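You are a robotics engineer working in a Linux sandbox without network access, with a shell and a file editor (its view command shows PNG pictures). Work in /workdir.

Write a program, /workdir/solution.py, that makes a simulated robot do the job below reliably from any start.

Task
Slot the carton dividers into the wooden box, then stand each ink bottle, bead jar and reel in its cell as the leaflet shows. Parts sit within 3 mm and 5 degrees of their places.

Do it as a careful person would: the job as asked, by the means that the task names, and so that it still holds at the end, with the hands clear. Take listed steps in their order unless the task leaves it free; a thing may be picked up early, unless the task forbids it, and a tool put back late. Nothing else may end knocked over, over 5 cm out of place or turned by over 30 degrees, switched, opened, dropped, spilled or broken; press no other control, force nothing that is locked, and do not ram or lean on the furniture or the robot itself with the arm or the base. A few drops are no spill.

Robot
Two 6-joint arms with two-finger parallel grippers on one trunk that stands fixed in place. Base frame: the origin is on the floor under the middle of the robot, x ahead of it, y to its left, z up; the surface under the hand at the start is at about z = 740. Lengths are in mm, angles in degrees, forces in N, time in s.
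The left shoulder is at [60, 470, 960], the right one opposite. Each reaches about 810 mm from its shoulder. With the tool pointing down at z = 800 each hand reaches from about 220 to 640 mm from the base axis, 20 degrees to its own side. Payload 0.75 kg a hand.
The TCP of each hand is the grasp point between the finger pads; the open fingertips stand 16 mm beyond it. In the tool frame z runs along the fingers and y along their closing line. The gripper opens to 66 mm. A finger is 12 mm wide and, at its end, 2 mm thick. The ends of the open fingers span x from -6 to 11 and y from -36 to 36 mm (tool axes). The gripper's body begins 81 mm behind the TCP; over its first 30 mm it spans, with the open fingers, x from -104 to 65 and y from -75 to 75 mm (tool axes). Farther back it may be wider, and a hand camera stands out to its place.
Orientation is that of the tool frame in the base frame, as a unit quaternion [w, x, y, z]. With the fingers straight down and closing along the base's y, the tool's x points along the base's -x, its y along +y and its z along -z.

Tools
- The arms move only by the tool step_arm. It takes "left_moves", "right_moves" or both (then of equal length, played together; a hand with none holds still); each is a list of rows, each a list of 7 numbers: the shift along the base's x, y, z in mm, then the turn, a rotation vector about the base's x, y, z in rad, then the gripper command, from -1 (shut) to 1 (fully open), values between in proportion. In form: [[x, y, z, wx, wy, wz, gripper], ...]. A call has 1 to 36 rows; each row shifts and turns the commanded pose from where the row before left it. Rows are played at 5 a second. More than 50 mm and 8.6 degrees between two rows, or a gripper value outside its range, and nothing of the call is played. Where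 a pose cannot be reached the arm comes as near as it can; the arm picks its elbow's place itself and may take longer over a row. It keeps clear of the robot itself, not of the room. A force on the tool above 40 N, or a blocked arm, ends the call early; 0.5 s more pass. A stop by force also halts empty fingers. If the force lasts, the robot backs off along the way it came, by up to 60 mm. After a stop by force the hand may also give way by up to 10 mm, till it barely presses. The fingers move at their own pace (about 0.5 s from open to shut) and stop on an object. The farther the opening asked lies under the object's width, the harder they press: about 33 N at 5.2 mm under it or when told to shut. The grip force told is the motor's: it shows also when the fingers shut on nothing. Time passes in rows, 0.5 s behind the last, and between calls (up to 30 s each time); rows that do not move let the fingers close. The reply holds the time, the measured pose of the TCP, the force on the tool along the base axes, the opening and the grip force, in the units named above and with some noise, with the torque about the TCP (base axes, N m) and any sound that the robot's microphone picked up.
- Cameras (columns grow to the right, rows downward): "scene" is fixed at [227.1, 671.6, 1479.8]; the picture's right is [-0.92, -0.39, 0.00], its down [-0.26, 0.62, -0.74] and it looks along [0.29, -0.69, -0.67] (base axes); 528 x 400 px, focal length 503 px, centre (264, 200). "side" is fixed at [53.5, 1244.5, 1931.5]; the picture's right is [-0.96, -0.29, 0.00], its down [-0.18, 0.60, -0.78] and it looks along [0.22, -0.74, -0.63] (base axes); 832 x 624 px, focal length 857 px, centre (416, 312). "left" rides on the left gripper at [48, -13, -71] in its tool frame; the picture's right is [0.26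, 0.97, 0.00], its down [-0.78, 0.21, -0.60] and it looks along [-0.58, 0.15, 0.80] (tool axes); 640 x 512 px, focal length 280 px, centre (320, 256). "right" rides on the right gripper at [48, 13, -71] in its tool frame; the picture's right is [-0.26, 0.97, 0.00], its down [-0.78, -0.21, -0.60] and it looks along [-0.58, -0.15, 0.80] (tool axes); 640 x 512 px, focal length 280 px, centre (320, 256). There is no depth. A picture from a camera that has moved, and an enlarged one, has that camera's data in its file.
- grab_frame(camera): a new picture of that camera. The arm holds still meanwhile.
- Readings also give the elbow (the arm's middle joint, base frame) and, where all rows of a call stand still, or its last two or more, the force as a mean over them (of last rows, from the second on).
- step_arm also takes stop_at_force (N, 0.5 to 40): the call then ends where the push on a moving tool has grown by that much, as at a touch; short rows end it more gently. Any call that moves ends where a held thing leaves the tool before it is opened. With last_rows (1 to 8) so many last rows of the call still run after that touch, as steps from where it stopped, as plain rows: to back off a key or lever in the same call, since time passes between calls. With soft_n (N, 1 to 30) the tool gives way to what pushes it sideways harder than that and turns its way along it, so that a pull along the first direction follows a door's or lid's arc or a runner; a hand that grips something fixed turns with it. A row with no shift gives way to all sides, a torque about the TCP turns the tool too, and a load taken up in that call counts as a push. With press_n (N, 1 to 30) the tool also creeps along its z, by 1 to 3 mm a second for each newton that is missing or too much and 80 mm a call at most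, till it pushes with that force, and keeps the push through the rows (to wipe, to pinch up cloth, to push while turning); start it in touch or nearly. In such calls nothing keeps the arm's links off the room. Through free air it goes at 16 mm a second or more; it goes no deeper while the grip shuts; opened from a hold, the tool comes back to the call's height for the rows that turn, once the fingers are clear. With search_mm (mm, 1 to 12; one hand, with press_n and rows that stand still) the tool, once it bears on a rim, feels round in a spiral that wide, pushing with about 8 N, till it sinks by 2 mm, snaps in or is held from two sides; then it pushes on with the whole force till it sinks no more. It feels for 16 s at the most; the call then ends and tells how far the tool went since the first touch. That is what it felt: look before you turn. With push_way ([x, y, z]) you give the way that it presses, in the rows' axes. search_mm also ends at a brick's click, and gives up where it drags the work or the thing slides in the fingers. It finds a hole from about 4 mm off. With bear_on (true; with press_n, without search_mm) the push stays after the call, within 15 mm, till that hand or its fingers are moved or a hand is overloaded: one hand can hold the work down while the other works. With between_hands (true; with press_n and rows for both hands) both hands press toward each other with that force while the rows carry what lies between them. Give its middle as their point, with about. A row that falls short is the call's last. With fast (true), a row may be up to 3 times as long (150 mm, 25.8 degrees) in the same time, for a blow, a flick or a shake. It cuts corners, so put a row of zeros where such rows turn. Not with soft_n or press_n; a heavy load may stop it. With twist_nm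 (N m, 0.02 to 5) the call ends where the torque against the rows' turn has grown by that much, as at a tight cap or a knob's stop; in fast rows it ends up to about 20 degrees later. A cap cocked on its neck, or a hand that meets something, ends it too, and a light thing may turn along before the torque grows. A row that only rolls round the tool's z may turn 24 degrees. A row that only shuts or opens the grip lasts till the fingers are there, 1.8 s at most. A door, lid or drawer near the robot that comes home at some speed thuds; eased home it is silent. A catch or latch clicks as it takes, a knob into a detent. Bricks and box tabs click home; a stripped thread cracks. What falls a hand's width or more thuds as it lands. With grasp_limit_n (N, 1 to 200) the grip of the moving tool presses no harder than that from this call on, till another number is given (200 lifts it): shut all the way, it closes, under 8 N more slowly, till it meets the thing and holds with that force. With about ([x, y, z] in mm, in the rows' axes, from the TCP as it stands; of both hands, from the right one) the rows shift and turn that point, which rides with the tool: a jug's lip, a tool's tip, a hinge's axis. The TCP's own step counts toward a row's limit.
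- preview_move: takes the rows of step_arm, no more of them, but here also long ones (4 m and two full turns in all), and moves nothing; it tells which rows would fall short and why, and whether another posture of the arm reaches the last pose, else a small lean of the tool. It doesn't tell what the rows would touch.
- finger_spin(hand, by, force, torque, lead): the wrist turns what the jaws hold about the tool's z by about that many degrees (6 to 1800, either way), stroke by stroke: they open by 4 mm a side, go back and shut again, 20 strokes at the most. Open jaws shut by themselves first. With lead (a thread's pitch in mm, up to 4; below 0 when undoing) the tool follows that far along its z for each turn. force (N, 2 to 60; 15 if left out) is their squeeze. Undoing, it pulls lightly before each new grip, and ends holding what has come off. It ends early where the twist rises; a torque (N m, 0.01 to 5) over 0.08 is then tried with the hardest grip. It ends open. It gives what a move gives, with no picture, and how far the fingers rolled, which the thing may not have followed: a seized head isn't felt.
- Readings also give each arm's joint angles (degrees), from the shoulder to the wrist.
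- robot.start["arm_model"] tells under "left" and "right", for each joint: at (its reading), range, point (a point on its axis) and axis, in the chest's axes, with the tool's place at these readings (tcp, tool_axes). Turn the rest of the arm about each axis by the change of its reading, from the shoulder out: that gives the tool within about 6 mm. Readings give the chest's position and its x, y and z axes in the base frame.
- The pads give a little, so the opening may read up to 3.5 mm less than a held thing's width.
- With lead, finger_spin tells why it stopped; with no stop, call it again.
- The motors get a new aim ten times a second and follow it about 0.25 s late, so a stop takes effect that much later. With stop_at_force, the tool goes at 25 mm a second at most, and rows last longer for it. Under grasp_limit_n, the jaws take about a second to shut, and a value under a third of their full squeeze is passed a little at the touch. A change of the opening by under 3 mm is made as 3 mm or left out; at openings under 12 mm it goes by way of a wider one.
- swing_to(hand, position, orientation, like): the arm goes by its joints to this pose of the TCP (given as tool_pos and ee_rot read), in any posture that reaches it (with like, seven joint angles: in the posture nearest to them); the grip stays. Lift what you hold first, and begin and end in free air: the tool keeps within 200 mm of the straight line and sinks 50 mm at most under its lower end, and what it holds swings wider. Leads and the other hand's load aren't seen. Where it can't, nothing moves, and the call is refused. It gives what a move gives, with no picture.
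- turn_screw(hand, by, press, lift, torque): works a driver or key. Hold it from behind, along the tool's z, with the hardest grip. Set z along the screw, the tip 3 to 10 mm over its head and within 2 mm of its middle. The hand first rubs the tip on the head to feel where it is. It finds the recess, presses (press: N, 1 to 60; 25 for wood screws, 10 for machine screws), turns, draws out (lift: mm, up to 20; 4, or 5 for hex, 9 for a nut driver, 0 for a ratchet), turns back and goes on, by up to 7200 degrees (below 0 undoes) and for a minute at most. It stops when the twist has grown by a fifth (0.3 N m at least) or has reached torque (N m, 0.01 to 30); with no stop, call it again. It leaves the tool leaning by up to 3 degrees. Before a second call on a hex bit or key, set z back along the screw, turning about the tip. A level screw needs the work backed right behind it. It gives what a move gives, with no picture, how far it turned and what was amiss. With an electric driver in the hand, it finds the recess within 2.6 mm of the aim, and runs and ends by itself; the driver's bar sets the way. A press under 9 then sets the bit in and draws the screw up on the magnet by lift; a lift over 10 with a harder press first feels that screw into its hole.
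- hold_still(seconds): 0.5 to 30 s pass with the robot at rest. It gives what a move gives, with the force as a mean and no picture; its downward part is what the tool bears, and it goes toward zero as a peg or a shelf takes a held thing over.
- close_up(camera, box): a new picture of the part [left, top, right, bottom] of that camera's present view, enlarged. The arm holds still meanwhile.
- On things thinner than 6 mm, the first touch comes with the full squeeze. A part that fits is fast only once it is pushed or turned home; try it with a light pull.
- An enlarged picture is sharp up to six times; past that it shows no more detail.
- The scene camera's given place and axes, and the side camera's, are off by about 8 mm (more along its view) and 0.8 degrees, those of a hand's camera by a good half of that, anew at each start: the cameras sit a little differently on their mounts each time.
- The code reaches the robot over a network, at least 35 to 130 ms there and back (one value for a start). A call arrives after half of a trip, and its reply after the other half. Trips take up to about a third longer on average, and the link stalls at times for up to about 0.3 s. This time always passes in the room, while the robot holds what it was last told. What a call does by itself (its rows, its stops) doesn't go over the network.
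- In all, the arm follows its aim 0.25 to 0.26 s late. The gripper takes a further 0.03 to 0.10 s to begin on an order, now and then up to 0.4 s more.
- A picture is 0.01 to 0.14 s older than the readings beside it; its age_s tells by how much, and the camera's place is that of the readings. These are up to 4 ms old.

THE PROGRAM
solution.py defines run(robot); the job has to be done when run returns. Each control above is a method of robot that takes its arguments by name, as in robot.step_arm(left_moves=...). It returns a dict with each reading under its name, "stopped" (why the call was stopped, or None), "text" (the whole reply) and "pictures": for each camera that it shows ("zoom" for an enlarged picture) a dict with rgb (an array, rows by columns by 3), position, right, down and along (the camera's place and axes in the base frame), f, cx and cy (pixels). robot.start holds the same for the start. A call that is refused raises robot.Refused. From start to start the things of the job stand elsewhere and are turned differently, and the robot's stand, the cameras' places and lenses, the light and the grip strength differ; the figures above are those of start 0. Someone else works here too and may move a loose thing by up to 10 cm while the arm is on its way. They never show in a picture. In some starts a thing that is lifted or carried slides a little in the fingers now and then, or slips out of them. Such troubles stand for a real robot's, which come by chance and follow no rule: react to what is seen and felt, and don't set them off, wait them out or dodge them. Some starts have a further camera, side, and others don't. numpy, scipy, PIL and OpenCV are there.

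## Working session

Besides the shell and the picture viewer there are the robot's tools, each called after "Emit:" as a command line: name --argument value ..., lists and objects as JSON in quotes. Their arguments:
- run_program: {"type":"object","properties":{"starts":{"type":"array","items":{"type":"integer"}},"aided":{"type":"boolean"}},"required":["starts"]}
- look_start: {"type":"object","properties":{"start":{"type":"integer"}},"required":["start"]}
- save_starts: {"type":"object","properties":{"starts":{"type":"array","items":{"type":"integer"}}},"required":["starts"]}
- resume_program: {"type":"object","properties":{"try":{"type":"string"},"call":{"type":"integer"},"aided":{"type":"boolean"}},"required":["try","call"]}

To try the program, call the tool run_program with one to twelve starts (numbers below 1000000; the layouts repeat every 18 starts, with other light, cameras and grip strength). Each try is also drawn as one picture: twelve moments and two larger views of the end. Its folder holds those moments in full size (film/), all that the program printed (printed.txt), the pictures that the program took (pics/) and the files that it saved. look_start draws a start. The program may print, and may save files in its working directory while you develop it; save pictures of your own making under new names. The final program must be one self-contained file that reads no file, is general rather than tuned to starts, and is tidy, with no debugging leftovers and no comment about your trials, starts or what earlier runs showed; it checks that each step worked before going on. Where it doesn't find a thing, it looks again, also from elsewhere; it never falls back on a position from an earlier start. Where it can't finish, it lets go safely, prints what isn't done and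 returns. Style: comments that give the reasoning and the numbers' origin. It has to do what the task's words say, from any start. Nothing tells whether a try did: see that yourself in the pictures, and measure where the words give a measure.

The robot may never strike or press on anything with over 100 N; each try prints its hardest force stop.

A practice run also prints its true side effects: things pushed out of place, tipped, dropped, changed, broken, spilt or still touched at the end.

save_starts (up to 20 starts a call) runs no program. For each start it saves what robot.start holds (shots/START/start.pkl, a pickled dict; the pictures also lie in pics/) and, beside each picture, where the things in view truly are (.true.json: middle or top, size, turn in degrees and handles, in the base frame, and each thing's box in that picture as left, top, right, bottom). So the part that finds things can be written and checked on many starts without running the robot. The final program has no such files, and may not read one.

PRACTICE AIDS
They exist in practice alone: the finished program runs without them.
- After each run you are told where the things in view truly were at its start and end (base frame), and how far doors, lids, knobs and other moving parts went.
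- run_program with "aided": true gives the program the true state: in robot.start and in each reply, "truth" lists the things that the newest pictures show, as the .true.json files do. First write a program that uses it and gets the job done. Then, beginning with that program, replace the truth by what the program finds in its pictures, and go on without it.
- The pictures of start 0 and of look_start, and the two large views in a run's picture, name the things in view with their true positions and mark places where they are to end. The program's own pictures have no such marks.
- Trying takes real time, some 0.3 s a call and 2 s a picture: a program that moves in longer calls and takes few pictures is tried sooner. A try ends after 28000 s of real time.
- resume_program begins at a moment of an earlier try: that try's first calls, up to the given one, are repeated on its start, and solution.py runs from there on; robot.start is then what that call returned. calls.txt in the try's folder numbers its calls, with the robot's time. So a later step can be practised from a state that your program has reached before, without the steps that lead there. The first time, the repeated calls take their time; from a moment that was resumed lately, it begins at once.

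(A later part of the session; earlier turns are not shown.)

Emit:
run_program --starts '[0,19,20,21,22,24,29,31,34,61,66,78]'

```text
start 0: the program ran to its end; ended at 1082 s after 753 calls; force stops 0; side effects: none; picture: runs/017_start0/film.png
truly, at the start (base frame, mm): long divider middle [565.0, 245.0, 760.0], turned -90.0 degrees; long divider middle [605.0, 245.0, 760.0], turned -90.0 degrees; short divider middle [445.0, 245.0, 760.0], turned -90.0 degrees; short divider middle [485.0, 245.0, 760.0], turned -90.0 degrees; short divider middle [525.0, 245.0, 760.0], turned -90.0 degrees; red ink bottle middle [661.0, -35.0, 778.0], turned 47.0 degrees; yellow ink bottle middle [328.0, -10.0, 769.0], turned 44.0 degrees; green ink bottle middle [623.0, -328.0, 778.0], turned 136.0 degrees; blue ink bottle middle [507.0, -339.0, 778.0], turned 79.0 degrees; pink bead jar middle [408.0, -285.0, 772.0], turned 169.0 degrees; teal bead jar middle [681.0, 141.0, 772.0], turned -166.0 degrees; purple bead jar middle [651.0, -133.0, 772.0], turned 159.0 degrees; orange bead jar middle [635.0, 84.0, 772.0], turned 15.0 degrees; white thread reel middle [648.0, -197.0, 775.0], turned 157.0 degrees; brown thread reel middle [532.0, -235.0, 775.0], turned 127.0 degrees; grey thread reel middle [685.0, -364.0, 775.0], turned -20.0 degrees
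truly, at the end (base frame, mm): long divider middle [501.0, -15.0, 765.0], turned -91.0 degrees; long divider middle [546.0, -16.0, 765.0], turned -91.0 degrees; short divider middle [525.0, 30.0, 765.0], turned -1.0 degrees; short divider middle [524.0, -15.0, 765.0], turned -1.0 degrees; short divider middle [523.0, -61.0, 765.0], turned 179.0 degrees; red ink bottle middle [570.0, 51.0, 783.0], turned 70.0 degrees; yellow ink bottle middle [569.0, 7.0, 783.0], turned 152.0 degrees; green ink bottle middle [570.0, -38.0, 783.0], turned -168.0 degrees; blue ink bottle middle [568.0, -85.0, 783.0], turned 66.0 degrees; pink bead jar middle [525.0, 52.0, 777.0], turned 109.0 degrees; teal bead jar middle [524.0, 7.0, 777.0], turned -168.0 degrees; purple bead jar middle [523.0, -38.0, 777.0], turned -149.0 degrees; orange bead jar middle [522.0, -83.0, 777.0], turned -154.0 degrees; white thread reel middle [479.0, 53.0, 780.0], turned -150.0 degrees; brown thread reel middle [480.0, 8.0, 780.0], turned 97.0 degrees; grey thread reel middle [478.0, -38.0, 780.0], turned -15.0 degrees
                                                                                                                                                                                                                                                                                                                                                                                                                                                                                                                                                                                                                                                                                                                                                                                                                                                                                                                                                                                                                                                                                                                                                                                                                                                                                                                                                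                                                                                                                                                                                                                                                                                                                                                                                                                                                                                                                                                                                                                                                                                                                                                                                                                                                                                                                                                                                                                                                                                                                                                                                                                           
All parts are in place.

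start 19: the program ran to its end; ended at 2138 s after 1322 calls; force stops 0; side effects: none; picture: runs/017_start19/film.png
truly, at the start (base frame, mm): long divider middle [565.0, 295.0, 760.0], turned -90.0 degrees; long divider middle [605.0, 295.0, 760.0], turned -90.0 degrees; short divider middle [445.0, 295.0, 760.0], turned -90.0 degrees; short divider middle [485.0, 295.0, 760.0], turned -90.0 degrees; short divider middle [525.0, 295.0, 760.0], turned -90.0 degrees; red ink bottle middle [650.0, -119.0, 778.0], turned -6.0 degrees; yellow ink bottle middle [317.0, 88.0, 769.0], turned 128.0 degrees; green ink bottle middle [684.0, -220.0, 778.0], turned 99.0 degrees; blue ink bottle middle [747.0, -275.0, 756.0], turned 89.0 degrees; pink bead jar middle [428.0, -206.0, 772.0], turned 17.0 degrees; teal bead jar middle [636.0, 75.0, 772.0], turned 101.0 degrees; purple bead jar middle [524.0, -183.0, 772.0], turned 24.0 degrees; orange bead jar middle [580.0, -125.0, 772.0], turned -90.0 degrees; white thread reel middle [637.0, -33.0, 775.0], turned -70.0 degrees; brown thread reel middle [656.0, 25.0, 775.0], turned -101.0 degrees; grey thread reel middle [522.0, -281.0, 775.0], turned 74.0 degrees
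truly, at the end (base frame, mm): long divider middle [502.0, 36.0, 765.0], turned -90.0 degrees; long divider middle [547.0, 35.0, 765.0], turned -90.0 degrees; short divider middle [525.0, 80.0, 765.0], turned 180.0 degrees; short divider middle [524.0, 36.0, 765.0], turned 0.0 degrees; short divider middle [524.0, -10.0, 765.0], turned 0.0 degrees; red ink bottle middle [571.0, 103.0, 783.0], turned -45.0 degrees; yellow ink bottle middle [577.0, 55.0, 780.0], turned 52.0 degrees; green ink bottle middle [570.0, 13.0, 783.0], turned 89.0 degrees; blue ink bottle middle [570.0, -32.0, 783.0], turned -172.0 degrees; pink bead jar middle [525.0, 102.0, 777.0], turned -173.0 degrees; teal bead jar middle [636.0, 75.0, 772.0], turned 101.0 degrees; purple bead jar middle [525.0, 13.0, 777.0], turned -37.0 degrees; orange bead jar middle [524.0, -33.0, 777.0], turned -36.0 degrees; white thread reel middle [480.0, 102.0, 780.0], turned -47.0 degrees; brown thread reel middle [480.0, 59.0, 780.0], turned -166.0 degrees; grey thread reel middle [480.0, 14.0, 780.0], turned 38.0 degrees
                                                                                                                                                                                                                                                                                                                                                                                                                                                                                                                                                                                                                                                                                                                                                                                                                                                                                                                                                                                                                                                                                                                                                                                                                                                                                                                                                    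                                                                                                                                                                                                                                                                                                                                                                                                                                                                                                                                                                                                                                                                                                                                                                                                                                                                                                                                                                                                                                                                                                                                                                                                        
Not in place: yellow bottle, teal jar.

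start 20: the program ran to its end; ended at 1166 s after 766 calls; force stops 0; side effects: none; picture: runs/017_start20/film.png
truly, at the start (base frame, mm): long divider middle [565.0, 345.0, 760.0], turned -90.0 degrees; long divider middle [605.0, 345.0, 760.0], turned -90.0 degrees; short divider middle [445.0, 345.0, 760.0], turned -90.0 degrees; short divider middle [485.0, 345.0, 760.0], turned -90.0 degrees; short divider middle [525.0, 345.0, 760.0], turned -90.0 degrees; red ink bottle middle [669.0, -140.0, 778.0], turned -46.0 degrees; yellow ink bottle middle [340.0, -92.0, 756.0], turned 87.0 degrees; green ink bottle middle [625.0, -333.0, 756.0], turned -180.0 degrees; blue ink bottle middle [610.0, -225.0, 778.0], turned -92.0 degrees; pink bead jar middle [466.0, -279.0, 772.0], turned 48.0 degrees; teal bead jar middle [500.0, -118.0, 772.0], turned -18.0 degrees; purple bead jar middle [631.0, 108.0, 772.0], turned 16.0 degrees; orange bead jar middle [631.0, 216.0, 772.0], turned -155.0 degrees; white thread reel middle [556.0, -61.0, 775.0], turned 87.0 degrees; brown thread reel middle [670.0, 34.0, 775.0], turned 131.0 degrees; grey thread reel middle [539.0, -262.0, 775.0], turned 33.0 degrees
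truly, at the end (base frame, mm): long divider middle [547.0, 85.0, 765.0], turned 90.0 degrees; long divider middle [502.0, 85.0, 765.0], turned -90.0 degrees; short divider middle [525.0, 130.0, 765.0], turned 0.0 degrees; short divider middle [525.0, 85.0, 765.0], turned 0.0 degrees; short divider middle [525.0, 40.0, 765.0], turned 0.0 degrees; red ink bottle middle [570.0, 153.0, 783.0], turned -24.0 degrees; yellow ink bottle middle [570.0, 108.0, 783.0], turned 37.0 degrees; green ink bottle middle [569.0, 62.0, 783.0], turned 11.0 degrees; blue ink bottle middle [569.0, 19.0, 783.0], turned -115.0 degrees; pink bead jar middle [524.0, 153.0, 777.0], turned 29.0 degrees; teal bead jar middle [525.0, 108.0, 777.0], turned 52.0 degrees; purple bead jar middle [524.0, 62.0, 777.0], turned -34.0 degrees; orange bead jar middle [525.0, 17.0, 777.0], turned 143.0 degrees; white thread reel middle [481.0, 153.0, 780.0], turned 167.0 degrees; brown thread reel middle [480.0, 108.0, 780.0], turned 153.0 degrees; grey thread reel middle [479.0, 63.0, 780.0], turned 139.0 degrees
                                                                                                                                                                                                                                                                                                                                                                                                                                                                                                                                                                                                                                                                                                                                                                                                                                                                                                                                                                                                                                                                                                                                                                                                                                                                                                                                                         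                                                                                                                                                                                                                                                                                                                                                                                                                                                                                                                                                                                                                                                                                                                                                                                                                                                                                                                                                                                                                                                                                                                                                                                                                  
All parts are in place.

start 21: the program ran to its end; ended at 1375 s after 920 calls; force stops 0; side effects: none; picture: runs/017_start21/film.png
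truly, at the start (base frame, mm): long divider middle [565.0, 245.0, 760.0], turned -90.0 degrees; long divider middle [605.0, 245.0, 760.0], turned -90.0 degrees; short divider middle [445.0, 245.0, 760.0], turned -90.0 degrees; short divider middle [485.0, 245.0, 760.0], turned -90.0 degrees; short divider middle [525.0, 245.0, 760.0], turned -90.0 degrees; red ink bottle middle [634.0, -244.0, 778.0], turned -15.0 degrees; yellow ink bottle middle [351.0, -138.0, 756.0], turned 87.0 degrees; green ink bottle middle [569.0, -440.0, 756.0], turned -180.0 degrees; blue ink bottle middle [509.0, -365.0, 778.0], turned -109.0 degrees; pink bead jar middle [343.0, -285.0, 757.0], turned 92.0 degrees; teal bead jar middle [672.0, -145.0, 772.0], turned 135.0 degrees; purple bead jar middle [510.0, -237.0, 772.0], turned -90.0 degrees; orange bead jar middle [658.0, 116.0, 772.0], turned 60.0 degrees; white thread reel middle [659.0, -78.0, 775.0], turned 58.0 degrees; brown thread reel middle [510.0, -175.0, 775.0], turned -90.0 degrees; grey thread reel middle [654.0, -366.0, 775.0], turned 155.0 degrees
truly, at the end (base frame, mm): long divider middle [503.0, -15.0, 765.0], turned -90.0 degrees; long divider middle [548.0, -15.0, 765.0], turned -90.0 degrees; short divider middle [525.0, 31.0, 765.0], turned 0.0 degrees; short divider middle [525.0, -15.0, 765.0], turned 0.0 degrees; short divider middle [525.0, -59.0, 765.0], turned 0.0 degrees; red ink bottle middle [571.0, 53.0, 783.0], turned -34.0 degrees; yellow ink bottle middle [569.0, 6.0, 783.0], turned 28.0 degrees; green ink bottle middle [569.0, -39.0, 783.0], turned 6.0 degrees; blue ink bottle middle [570.0, -82.0, 783.0], turned 130.0 degrees; pink bead jar middle [526.0, 52.0, 777.0], turned -169.0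 degrees; teal bead jar middle [525.0, 7.0, 777.0], turned 91.0 degrees; purple bead jar middle [525.0, -37.0, 777.0], turned -110.0 degrees; orange bead jar middle [525.0, -82.0, 777.0], turned -105.0 degrees; white thread reel middle [481.0, 52.0, 780.0], turned 92.0 degrees; brown thread reel middle [481.0, 8.0, 780.0], turned -61.0 degrees; grey thread reel middle [479.0, -38.0, 780.0], turned -164.0 degrees
                                                                                                                                                                                                                                                                                                                                                                                                                                                                                                                                                                                                                                                                                                                                                                                                                                                                                                                                                                                                                                                                                                                                                                                                                                                                                                                                                                                                                                                                                                                                                                                                                                                                                                                                                                                                                                                                                                                                                                                                                                                                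                                                                                                                                                                                                                                                                                                                                                                                                                                                                                                           
All parts are in place.

start 22: the program ran to its end; ended at 1331 s after 859 calls; force stops 0; side effects: none; picture: runs/017_start22/film.png
truly, at the start (base frame, mm): long divider middle [565.0, 245.0, 760.0], turned -90.0 degrees; long divider middle [605.0, 245.0, 760.0], turned -90.0 degrees; short divider middle [445.0, 245.0, 760.0], turned -90.0 degrees; short divider middle [485.0, 245.0, 760.0], turned -90.0 degrees; short divider middle [525.0, 245.0, 760.0], turned -90.0 degrees; red ink bottle middle [633.0, -76.0, 778.0], turned 160.0 degrees; yellow ink bottle middle [292.0, -79.0, 769.0], turned -37.0 degrees; green ink bottle middle [739.0, -353.0, 756.0], turned -89.0 degrees; blue ink bottle middle [604.0, -272.0, 778.0], turned -48.0 degrees; pink bead jar middle [480.0, -291.0, 772.0], turned 178.0 degrees; teal bead jar middle [647.0, 46.0, 772.0], turned 143.0 degrees; purple bead jar middle [510.0, -237.0, 772.0], turned -90.0 degrees; orange bead jar middle [673.0, -176.0, 772.0], turned -121.0 degrees; white thread reel middle [662.0, -242.0, 775.0], turned -122.0 degrees; brown thread reel middle [546.0, -183.0, 775.0], turned 91.0 degrees; grey thread reel middle [530.0, -360.0, 775.0], turned -162.0 degrees
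truly, at the end (base frame, mm): long divider middle [546.0, -16.0, 765.0], turned -90.0 degrees; long divider middle [501.0, -15.0, 765.0], turned -90.0 degrees; short divider middle [524.0, 29.0, 765.0], turned 180.0 degrees; short divider middle [524.0, -16.0, 765.0], turned 0.0 degrees; short divider middle [523.0, -60.0, 765.0], turned 180.0 degrees; red ink bottle middle [568.0, 53.0, 783.0], turned -150.0 degrees; yellow ink bottle middle [570.0, 7.0, 783.0], turned 28.0 degrees; green ink bottle middle [569.0, -39.0, 783.0], turned -42.0 degrees; blue ink bottle middle [568.0, -85.0, 783.0], turned -28.0 degrees; pink bead jar middle [525.0, 52.0, 778.0], turned -25.0 degrees; teal bead jar middle [525.0, 6.0, 777.0], turned 88.0 degrees; purple bead jar middle [524.0, -38.0, 777.0], turned 140.0 degrees; orange bead jar middle [524.0, -82.0, 777.0], turned -89.0 degrees; white thread reel middle [485.0, 46.0, 781.0], turned -174.0 degrees; brown thread reel middle [479.0, 7.0, 780.0], turned 14.0 degrees; grey thread reel middle [479.0, -38.0, 780.0], turned -115.0 degrees
                                                                                                                                                                                                                                                                                                                                                                                                                                                                                                                                                                                                                                                                                                                                                                                                                                                                                                                                                                                                                                                                                                                                                                                                                                                                                                                                                  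                                                                                                                                                                                                                                                                                                                                                                                                                                                                                                                                                                                                                                                                                                                                                                                                                                                                                                                                                                                                                                                                                                                                                                                                                       
Not in place: white reel.

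start 24: the program crashed; ended at 617 s after 385 calls; force stops 0; side effects: none; picture: runs/017_start24/film.png
truly, at the start (base frame, mm): long divider middle [565.0, 245.0, 760.0], turned -90.0 degrees; long divider middle [605.0, 245.0, 760.0], turned -90.0 degrees; short divider middle [445.0, 245.0, 760.0], turned -90.0 degrees; short divider middle [485.0, 245.0, 760.0], turned -90.0 degrees; short divider middle [525.0, 245.0, 760.0], turned -90.0 degrees; red ink bottle middle [650.0, -60.0, 778.0], turned 122.0 degrees; yellow ink bottle middle [335.0, -29.0, 769.0], turned 140.0 degrees; green ink bottle middle [748.0, -308.0, 756.0], turned -88.0 degrees; blue ink bottle middle [599.0, -261.0, 778.0], turned 74.0 degrees; pink bead jar middle [377.0, -255.0, 763.0], turned -98.0 degrees; teal bead jar middle [637.0, -143.0, 772.0], turned 43.0 degrees; purple bead jar middle [510.0, -237.0, 772.0], turned -90.0 degrees; orange bead jar middle [580.0, -175.0, 772.0], turned -90.0 degrees; white thread reel middle [650.0, -237.0, 775.0], turned -90.0 degrees; brown thread reel middle [664.0, 20.0, 775.0], turned 148.0 degrees; grey thread reel middle [676.0, -377.0, 775.0], turned 178.0 degrees
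truly, at the end (base frame, mm): long divider middle [502.0, -15.0, 765.0], turned -90.0 degrees; long divider middle [547.0, -15.0, 765.0], turned -90.0 degrees; short divider middle [524.0, 30.0, 765.0], turned 0.0 degrees; short divider middle [525.0, -15.0, 765.0], turned -180.0 degrees; short divider middle [525.0, -60.0, 765.0], turned 0.0 degrees; red ink bottle middle [649.0, -60.0, 778.0], turned 122.0 degrees; yellow ink bottle middle [570.0, 6.0, 783.0], turned -117.0 degrees; green ink bottle middle [570.0, -38.0, 783.0], turned 177.0 degrees; blue ink bottle middle [599.0, -261.0, 778.0], turned 74.0 degrees; pink bead jar middle [377.0, -255.0, 763.0], turned -98.0 degrees; teal bead jar middle [637.0, -143.0, 772.0], turned 43.0 degrees; purple bead jar middle [510.0, -237.0, 772.0], turned -89.0 degrees; orange bead jar middle [580.0, -175.0, 772.0], turned -90.0 degrees; white thread reel middle [650.0, -237.0, 775.0], turned -90.0 degrees; brown thread reel middle [663.0, 21.0, 775.0], turned 148.0 degrees; grey thread reel middle [447.0, -175.0, 775.0], turned -177.0 degrees
[0.23 0.44 0.01] 0.9700000286102295 32
568/360 p150   refit green bottle True [-0.18 -0.36 0.03] 0.9700000286102295 35
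570/362 p150   at grasp [0.11 0.35 -0.45 0.02 -0.02 -0.05]
572/363 p150   shut 20.6 19.5 25.6
594/371 p153   refit box True [-0.01 -0.1 -0.0] 1.0 185
594/371 p153   hold green bottle 0.91 0.91 [-0.02 -0.17 -0.69] [0.26 -0.45 0.16] opening 19.5
597/374 p155   refit box True [-0.01 -0.06 0.0] 0.9800000190734863 188
597/374 p155   hold green bottle 0.83 0.83 [0.01 0.11 -0.05] [0.08 -0.82 0.05] opening 19.5
600/377 p157   refit box True [-0.03 0.14 -0.01] 0.9700000286102295 187
600/377 p157   hold green bottle 0.75 0.75 [-0.15 -0.22 -0.51] [0.2 -0.51 0.13] opening 19.5
602/378 p157   down [-0.07 -0.16 -0.61 -0.13 0.01 0.08] [-6.9 -6.9 0.1]
604/381 p159   refit box True [0.01 0.02 -0.0] 0.9599999785423279 191
604/381 p159   refit green bottle True [0.69 0.19 0.11] 0.800000011920929 44
604/381 p159   placed [0.69 0.19 0.11]
606/382 p159 red bottle R44 x0 h50>(5.7)
Traceback (most recent call last):
  File "solution.py", line 2219, in run
    job.work()
    ~~~~~~~~^^
  File "solution.py", line 2204, in work
    self.bring(part)
    ~~~~~~~~~~^^^^^^
  File "solution.py", line 2136, in bring
    self.carry_out(mover, hop)
    ~~~~~~~~~~~~~~^^^^^^^^^^^^
  File "solution.py", line 2115, in carry_out
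    self.take(part, hop)
    ~~~~~~~~~^^^^^^^^^^^
  File "solution.py", line 1817, in take
    view = self.look(arm)
  File "solution.py", line 1586, in look
    view.pose = arm.learn(view.pose, info)
                ~~~~~~~~~^^^^^^^^^^^^^^^^^
  File "solution.py", line 595, in learn
    weight = np.linalg.cholesky(np.linalg.inv(np.linalg.inv(info) + np.linalg.inv(self.TRUST))).T
             ~~~~~~~~~~~~~~~~~~^^^^^^^^^^^^^^^^^^^^^^^^^^^^^^^^^^^^^^^^^^^^^^^^^^^^^^^^^^^^^^^^
numpy.linalg.LinAlgError: Matrix is not positive definite

start 29: the program ran to its end; ended at 1164 s after 853 calls; force stops 0; side effects: none; picture: runs/017_start29/film.png
truly, at the start (base frame, mm): long divider middle [565.0, 195.0, 760.0], turned -90.0 degrees; long divider middle [605.0, 195.0, 760.0], turned -90.0 degrees; short divider middle [445.0, 195.0, 760.0], turned -90.0 degrees; short divider middle [485.0, 195.0, 760.0], turned -90.0 degrees; short divider middle [525.0, 195.0, 760.0], turned -90.0 degrees; red ink bottle middle [630.0, -79.0, 778.0], turned 9.0 degrees; yellow ink bottle middle [400.0, -194.0, 778.0], turned -80.0 degrees; green ink bottle middle [740.0, -415.0, 756.0], turned -84.0 degrees; blue ink bottle middle [536.0, -395.0, 778.0], turned -26.0 degrees; pink bead jar middle [473.0, -334.0, 772.0], turned 106.0 degrees; teal bead jar middle [635.0, -235.0, 772.0], turned 167.0 degrees; purple bead jar middle [660.0, -157.0, 772.0], turned 139.0 degrees; orange bead jar middle [580.0, -225.0, 772.0], turned -90.0 degrees; white thread reel middle [650.0, -287.0, 775.0], turned -90.0 degrees; brown thread reel middle [510.0, -225.0, 775.0], turned -90.0 degrees; grey thread reel middle [640.0, -420.0, 775.0], turned -28.0 degrees
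truly, at the end (base frame, mm): long divider middle [547.0, -65.0, 765.0], turned -90.0 degrees; long divider middle [502.0, -65.0, 765.0], turned -90.0 degrees; short divider middle [525.0, -20.0, 765.0], turned 0.0 degrees; short divider middle [524.0, -110.0, 765.0], turned 0.0 degrees; short divider middle [524.0, -64.0, 765.0], turned 180.0 degrees; red ink bottle middle [569.0, 1.0, 783.0], turned 21.0 degrees; yellow ink bottle middle [570.0, -42.0, 783.0], turned -91.0 degrees; green ink bottle middle [570.0, -88.0, 783.0], turned 22.0 degrees; blue ink bottle middle [569.0, -134.0, 783.0], turned 33.0 degrees; pink bead jar middle [525.0, 3.0, 777.0], turned 93.0 degrees; teal bead jar middle [525.0, -42.0, 777.0], turned 178.0 degrees; purple bead jar middle [525.0, -87.0, 777.0], turned 175.0 degrees; orange bead jar middle [524.0, -132.0, 777.0], turned -43.0 degrees; white thread reel middle [479.0, 3.0, 780.0], turned -36.0 degrees; brown thread reel middle [480.0, -42.0, 780.0], turned -78.0 degrees; grey thread reel middle [479.0, -87.0, 780.0], turned 20.0 degrees
                                                                                                                                                                                                                                                                                                                                                                                                                                                                                                                                                                                                                                                                                                                                                                                                                                                                                                                                                                                                                                                                                                                                                                                                                                                                                                                                                  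                                                                                                                                                                                                                                                                                                                                                                                                                                                                                                                                                                                                                                                                                                                                                                                                                                                                                                                                                                                                                                                                                                                                                                                                                         
All parts are in place.

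start 31: the program crashed; ended at 717 s after 480 calls; force stops 0; side effects: none; picture: runs/017_start31/film.png
truly, at the start (base frame, mm): long divider middle [565.0, 345.0, 760.0], turned -90.0 degrees; long divider middle [605.0, 345.0, 760.0], turned -90.0 degrees; short divider middle [445.0, 345.0, 760.0], turned -90.0 degrees; short divider middle [485.0, 345.0, 760.0], turned -90.0 degrees; short divider middle [525.0, 345.0, 760.0], turned -90.0 degrees; red ink bottle middle [653.0, 55.0, 778.0], turned -155.0 degrees; yellow ink bottle middle [282.0, 55.0, 769.0], turned -106.0 degrees; green ink bottle middle [634.0, -239.0, 778.0], turned -106.0 degrees; blue ink bottle middle [560.0, -152.0, 778.0], turned -165.0 degrees; pink bead jar middle [351.0, -282.0, 757.0], turned -90.0 degrees; teal bead jar middle [665.0, -38.0, 772.0], turned -40.0 degrees; purple bead jar middle [510.0, -137.0, 772.0], turned -90.0 degrees; orange bead jar middle [673.0, 200.0, 772.0], turned -32.0 degrees; white thread reel middle [650.0, -137.0, 775.0], turned -90.0 degrees; brown thread reel middle [510.0, -75.0, 775.0], turned -90.0 degrees; grey thread reel middle [593.0, -334.0, 756.0], turned -180.0 degrees
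truly, at the end (base frame, mm): long divider middle [547.0, 87.0, 765.0], turned -89.0 degrees; long divider middle [503.0, 86.0, 765.0], turned -89.0 degrees; short divider middle [524.0, 131.0, 765.0], turned 1.0 degrees; short divider middle [525.0, 86.0, 765.0], turned -179.0 degrees; short divider middle [525.0, 42.0, 765.0], turned 1.0 degrees; red ink bottle middle [569.0, 154.0, 783.0], turned -105.0 degrees; yellow ink bottle middle [569.0, 110.0, 783.0], turned -140.0 degrees; green ink bottle middle [569.0, 64.0, 783.0], turned 172.0 degrees; blue ink bottle middle [569.0, 19.0, 783.0], turned -104.0 degrees; pink bead jar middle [351.0, -282.0, 757.0], turned -90.0 degrees; teal bead jar middle [665.0, -38.0, 772.0], turned -40.0 degrees; purple bead jar middle [510.0, -137.0, 772.0], turned -90.0 degrees; orange bead jar middle [673.0, 200.0, 772.0], turned -32.0 degrees; white thread reel middle [650.0, -137.0, 775.0], turned -90.0 degrees; brown thread reel middle [510.0, -75.0, 775.0], turned -90.0 degrees; grey thread reel middle [593.0, -334.0, 756.0], turned -180.0 degrees
 19.8
683/450 p173   refit box True [-0.05 0.05 -0.0] 0.9800000190734863 194
683/450 p173   hold blue bottle 0.88 0.88 [-0.97 -0.34 -0.2] [-0.92 -0.02 -0.76] opening 19.8
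686/454 p175   refit box True [0.02 0.01 -0.0] 0.9800000190734863 209
686/454 p175   hold blue bottle 0.83 0.83 [-1.06 -0.38 0.16] [-0.03 -0.65 -0.02] opening 19.8
690/459 p175   down [-0.47 -0.84 -1.09 -0.16 -0.37 -0.16] [-2.3 -2.8 1.1]
693/462 p177   refit box True [-0.0 -0.01 -0.0] 0.9599999785423279 194
693/462 p177   refit blue bottle True [1.69 -0.39 0.22] 0.8399999737739563 58
693/462 p177   placed [1.68 -0.45 0.22]
697/467 p177   at grasp [0.43 0.09 2.05 0.04 0.17 -0.23]
699/468 p177   shut 20.6 19.8 26.8
704/474 p177   down [-0.28 -0.31 -1.0 -0.52 0.42 -0.31] [3.1 3.5 1.4]
706/477 p179   refit box True [-0.01 0.03 -0.0] 0.9900000095367432 170
706/477 p179   refit blue bottle True [-0.87 -0.54 0.05] 0.8500000238418579 54
706/477 p179   placed [-0.88 -0.51 0.05]
709/478 p179 teal jar R48 x0 h36>(9.3)
Traceback (most recent call last):
  File "solution.py", line 2219, in run
    job.work()
    ~~~~~~~~^^
  File "solution.py", line 2204, in work
    self.bring(part)
    ~~~~~~~~~~^^^^^^
  File "solution.py", line 2136, in bring
    self.carry_out(mover, hop)
    ~~~~~~~~~~~~~~^^^^^^^^^^^^
  File "solution.py", line 2115, in carry_out
    self.take(part, hop)
    ~~~~~~~~~^^^^^^^^^^^
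  File "solution.py", line 1817, in take
    view = self.look(arm)
  File "solution.py", line 1586, in look
    view.pose = arm.learn(view.pose, info)
                ~~~~~~~~~^^^^^^^^^^^^^^^^^
  File "solution.py", line 595, in learn
    weight = np.linalg.cholesky(np.linalg.inv(np.linalg.inv(info) + np.linalg.inv(self.TRUST))).T
             ~~~~~~~~~~~~~~~~~~^^^^^^^^^^^^^^^^^^^^^^^^^^^^^^^^^^^^^^^^^^^^^^^^^^^^^^^^^^^^^^^^
numpy.linalg.LinAlgError: Matrix is not positive definite

start 34: the program ran to its end; ended at 1189 s after 814 calls; force stops 0; side effects: none; picture: runs/017_start34/film.png
truly, at the start (base frame, mm): long divider middle [565.0, 145.0, 760.0], turned -90.0 degrees; long divider middle [605.0, 145.0, 760.0], turned -90.0 degrees; short divider middle [445.0, 145.0, 760.0], turned -90.0 degrees; short divider middle [485.0, 145.0, 760.0], turned -90.0 degrees; short divider middle [525.0, 145.0, 760.0], turned -90.0 degrees; red ink bottle middle [604.0, -256.0, 778.0], turned 52.0 degrees; yellow ink bottle middle [399.0, -220.0, 778.0], turned 72.0 degrees; green ink bottle middle [599.0, -458.0, 778.0], turned -173.0 degrees; blue ink bottle middle [526.0, -439.0, 778.0], turned -170.0 degrees; pink bead jar middle [429.0, -311.0, 772.0], turned 64.0 degrees; teal bead jar middle [665.0, -242.0, 772.0], turned 36.0 degrees; purple bead jar middle [506.0, -262.0, 772.0], turned 162.0 degrees; orange bead jar middle [662.0, -162.0, 772.0], turned 33.0 degrees; white thread reel middle [509.0, -345.0, 775.0], turned 78.0 degrees; brown thread reel middle [599.0, 16.0, 775.0], turned -57.0 degrees; grey thread reel middle [655.0, -403.0, 775.0], turned -27.0 degrees
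truly, at the end (base frame, mm): long divider middle [502.0, -115.0, 765.0], turned -91.0 degrees; long divider middle [547.0, -115.0, 765.0], turned -91.0 degrees; short divider middle [525.0, -70.0, 765.0], turned 179.0 degrees; short divider middle [524.0, -115.0, 765.0], turned 179.0 degrees; short divider middle [523.0, -160.0, 765.0], turned 179.0 degrees; red ink bottle middle [570.0, -49.0, 783.0], turned 53.0 degrees; yellow ink bottle middle [569.0, -93.0, 783.0], turned -5.0 degrees; green ink bottle middle [568.0, -138.0, 783.0], turned -175.0 degrees; blue ink bottle middle [569.0, -182.0, 783.0], turned 160.0 degrees; pink bead jar middle [526.0, -48.0, 777.0], turned 28.0 degrees; teal bead jar middle [524.0, -91.0, 777.0], turned 85.0 degrees; purple bead jar middle [524.0, -138.0, 777.0], turned -50.0 degrees; orange bead jar middle [524.0, -182.0, 777.0], turned 92.0 degrees; white thread reel middle [480.0, -47.0, 780.0], turned 127.0 degrees; brown thread reel middle [480.0, -91.0, 780.0], turned -105.0 degrees; grey thread reel middle [480.0, -136.0, 780.0], turned 87.0 degrees
                                                                                                                                                                                                                                                                                                                                                                                                                                                                                                                                                                                                                                                                                                                                                                                                                                                                                                                                                                                                                                                                                                                                                                                                                                                                                                                                 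                                                                                                                                                                                                                                                                                                                                                                                                                                                                                                                                                                                                                                                                                                                                                                                                                                                                                                                                                                                                                                                                                                                                                                                                                                          
All parts are in place.

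start 61: the program ran to its end; ended at 1272 s after 819 calls; force stops 0; side effects: none; picture: runs/017_start61/film.png
truly, at the start (base frame, mm): long divider middle [565.0, 245.0, 760.0], turned -90.0 degrees; long divider middle [605.0, 245.0, 760.0], turned -90.0 degrees; short divider middle [445.0, 245.0, 760.0], turned -90.0 degrees; short divider middle [485.0, 245.0, 760.0], turned -90.0 degrees; short divider middle [525.0, 245.0, 760.0], turned -90.0 degrees; red ink bottle middle [649.0, -202.0, 778.0], turned -19.0 degrees; yellow ink bottle middle [304.0, -30.0, 769.0], turned 56.0 degrees; green ink bottle middle [593.0, -283.0, 778.0], turned -79.0 degrees; blue ink bottle middle [510.0, -330.0, 778.0], turned -90.0 degrees; pink bead jar middle [296.0, -264.0, 763.0], turned 177.0 degrees; teal bead jar middle [633.0, 0.0, 772.0], turned 62.0 degrees; purple bead jar middle [525.0, -193.0, 772.0], turned 100.0 degrees; orange bead jar middle [580.0, -175.0, 772.0], turned -90.0 degrees; white thread reel middle [681.0, -68.0, 775.0], turned 54.0 degrees; brown thread reel middle [672.0, -148.0, 775.0], turned -99.0 degrees; grey thread reel middle [601.0, -371.0, 775.0], turned 31.0 degrees
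truly, at the end (base frame, mm): long divider middle [548.0, -16.0, 765.0], turned -91.0 degrees; long divider middle [503.0, -16.0, 765.0], turned -90.0 degrees; short divider middle [526.0, 29.0, 765.0], turned -1.0 degrees; short divider middle [525.0, -16.0, 765.0], turned -1.0 degrees; short divider middle [525.0, -61.0, 765.0], turned 0.0 degrees; red ink bottle middle [648.0, -16.0, 765.0], turned -111.0 degrees; yellow ink bottle middle [569.0, 7.0, 783.0], turned 147.0 degrees; green ink bottle middle [570.0, -39.0, 783.0], turned 28.0 degrees; blue ink bottle middle [570.0, -85.0, 783.0], turned -97.0 degrees; pink bead jar middle [526.0, 52.0, 777.0], turned 128.0 degrees; teal bead jar middle [525.0, 6.0, 777.0], turned 104.0 degrees; purple bead jar middle [525.0, -38.0, 777.0], turned 158.0 degrees; orange bead jar middle [524.0, -83.0, 777.0], turned -42.0 degrees; white thread reel middle [481.0, 52.0, 780.0], turned 84.0 degrees; brown thread reel middle [480.0, 7.0, 780.0], turned -130.0 degrees; grey thread reel middle [480.0, -38.0, 780.0], turned 74.0 degrees
                                                                                                                                                                                                                                                                                                                                                                                                                                                                                                                                                                                                                                                                                                                                                                                                                                                                                                                                                                                                                                                                                                                                                                                                                                                                                                                                                    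                                                                                                                                                                                                                                                                                                                                                                                                                                                                                                                                                                                                                                                                                                                                                                                                                                                                                                                                                                                                                                                                                                                                                                                                                     
Not in place: red bottle.

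start 66: the program ran to its end; ended at 2241 s after 1300 calls; force stops 0; side effects: none; picture: runs/017_start66/film.png
truly, at the start (base frame, mm): long divider middle [565.0, 245.0, 760.0], turned -90.0 degrees; long divider middle [605.0, 245.0, 760.0], turned -90.0 degrees; short divider middle [445.0, 245.0, 760.0], turned -90.0 degrees; short divider middle [485.0, 245.0, 760.0], turned -90.0 degrees; short divider middle [525.0, 245.0, 760.0], turned -90.0 degrees; red ink bottle middle [643.0, -111.0, 778.0], turned 147.0 degrees; yellow ink bottle middle [398.0, -94.0, 778.0], turned -151.0 degrees; green ink bottle middle [582.0, -377.0, 778.0], turned -95.0 degrees; blue ink bottle middle [712.0, -319.0, 769.0], turned 71.0 degrees; pink bead jar middle [404.0, -348.0, 772.0], turned 102.0 degrees; teal bead jar middle [639.0, 39.0, 772.0], turned -149.0 degrees; purple bead jar middle [531.0, -227.0, 772.0], turned -65.0 degrees; orange bead jar middle [580.0, -175.0, 772.0], turned -90.0 degrees; white thread reel middle [650.0, -237.0, 775.0], turned -90.0 degrees; brown thread reel middle [510.0, -175.0, 775.0], turned -90.0 degrees; grey thread reel middle [595.0, -265.0, 775.0], turned -42.0 degrees
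truly, at the end (base frame, mm): long divider middle [502.0, -15.0, 765.0], turned -90.0 degrees; long divider middle [546.0, -15.0, 765.0], turned -90.0 degrees; short divider middle [524.0, 30.0, 765.0], turned 0.0 degrees; short divider middle [524.0, -15.0, 765.0], turned 0.0 degrees; short divider middle [524.0, -60.0, 765.0], turned 180.0 degrees; red ink bottle middle [571.0, 53.0, 783.0], turned -130.0 degrees; yellow ink bottle middle [569.0, 7.0, 783.0], turned 73.0 degrees; green ink bottle middle [569.0, -37.0, 783.0], turned 83.0 degrees; blue ink bottle middle [570.0, -82.0, 783.0], turned 72.0 degrees; pink bead jar middle [525.0, 54.0, 777.0], turned -156.0 degrees; teal bead jar middle [524.0, 9.0, 777.0], turned -117.0 degrees; purple bead jar middle [524.0, -39.0, 777.0], turned -64.0 degrees; orange bead jar middle [524.0, -83.0, 777.0], turned -35.0 degrees; white thread reel middle [622.0, -69.0, 776.0], turned -83.0 degrees; brown thread reel middle [480.0, 7.0, 780.0], turned -59.0 degrees; grey thread reel middle [479.0, -38.0, 780.0], turned 1.0 degrees
                                                                                                                                                                                                                                                                                                                                                                                                                                                                                                                                                                                                                                                                                                                                                                                                                                                                                                                                                                                                                                                                                                                                                                                                                                                                                                                                                     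                                                                                                                                                                                                                                                                                                                                                                                                                                                                                                                                                                                                                                                                                                                                                                                                                                                                                                                                                                                                                                                                                                                                                                                                                    
Not in place: white reel.

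start 78: the program ran to its end; ended at 1228 s after 776 calls; force stops 0; side effects: none; picture: runs/017_start78/film.png
truly, at the start (base frame, mm): long divider middle [565.0, 245.0, 760.0], turned -90.0 degrees; long divider middle [605.0, 245.0, 760.0], turned -90.0 degrees; short divider middle [445.0, 245.0, 760.0], turned -90.0 degrees; short divider middle [485.0, 245.0, 760.0], turned -90.0 degrees; short divider middle [525.0, 245.0, 760.0], turned -90.0 degrees; red ink bottle middle [650.0, -60.0, 778.0], turned 122.0 degrees; yellow ink bottle middle [335.0, -30.0, 769.0], turned 140.0 degrees; green ink bottle middle [748.0, -309.0, 756.0], turned -88.0 degrees; blue ink bottle middle [599.0, -261.0, 778.0], turned 74.0 degrees; pink bead jar middle [377.0, -255.0, 763.0], turned -98.0 degrees; teal bead jar middle [637.0, -143.0, 772.0], turned 43.0 degrees; purple bead jar middle [510.0, -237.0, 772.0], turned -90.0 degrees; orange bead jar middle [580.0, -175.0, 772.0], turned -90.0 degrees; white thread reel middle [650.0, -237.0, 775.0], turned -90.0 degrees; brown thread reel middle [664.0, 20.0, 775.0], turned 148.0 degrees; grey thread reel middle [676.0, -377.0, 775.0], turned 178.0 degrees
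truly, at the end (base frame, mm): long divider middle [547.0, -15.0, 765.0], turned -90.0 degrees; long divider middle [502.0, -15.0, 765.0], turned -90.0 degrees; short divider middle [524.0, 31.0, 765.0], turned 0.0 degrees; short divider middle [525.0, -15.0, 765.0], turned -180.0 degrees; short divider middle [525.0, -59.0, 765.0], turned 0.0 degrees; red ink bottle middle [570.0, 53.0, 783.0], turned 127.0 degrees; yellow ink bottle middle [569.0, 8.0, 783.0], turned -113.0 degrees; green ink bottle middle [570.0, -38.0, 783.0], turned -127.0 degrees; blue ink bottle middle [569.0, -83.0, 783.0], turned -85.0 degrees; pink bead jar middle [524.0, 52.0, 777.0], turned -118.0 degrees; teal bead jar middle [525.0, 8.0, 777.0], turned 66.0 degrees; purple bead jar middle [526.0, -36.0, 777.0], turned -103.0 degrees; orange bead jar middle [524.0, -83.0, 777.0], turned -55.0 degrees; white thread reel middle [480.0, 52.0, 780.0], turned -25.0 degrees; brown thread reel middle [480.0, 8.0, 780.0], turned -165.0 degrees; grey thread reel middle [480.0, -37.0, 780.0], turned -100.0 degrees
                                                                                                                                                                                                                                                                                                                                                                                                                                                                                                                                                                                                                                                                                                                                                                                                                                                                                                                                                                                                                                                                                                                                                                                                                                                                                                                                              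                                                                                                                                                                                                                                                                                                                                                                                                                                                                                                                                                                                                                                                                                                                                                                                                                                                                                                                                                                                                                                                                                                                                                                                                                             
All parts are in place.
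```

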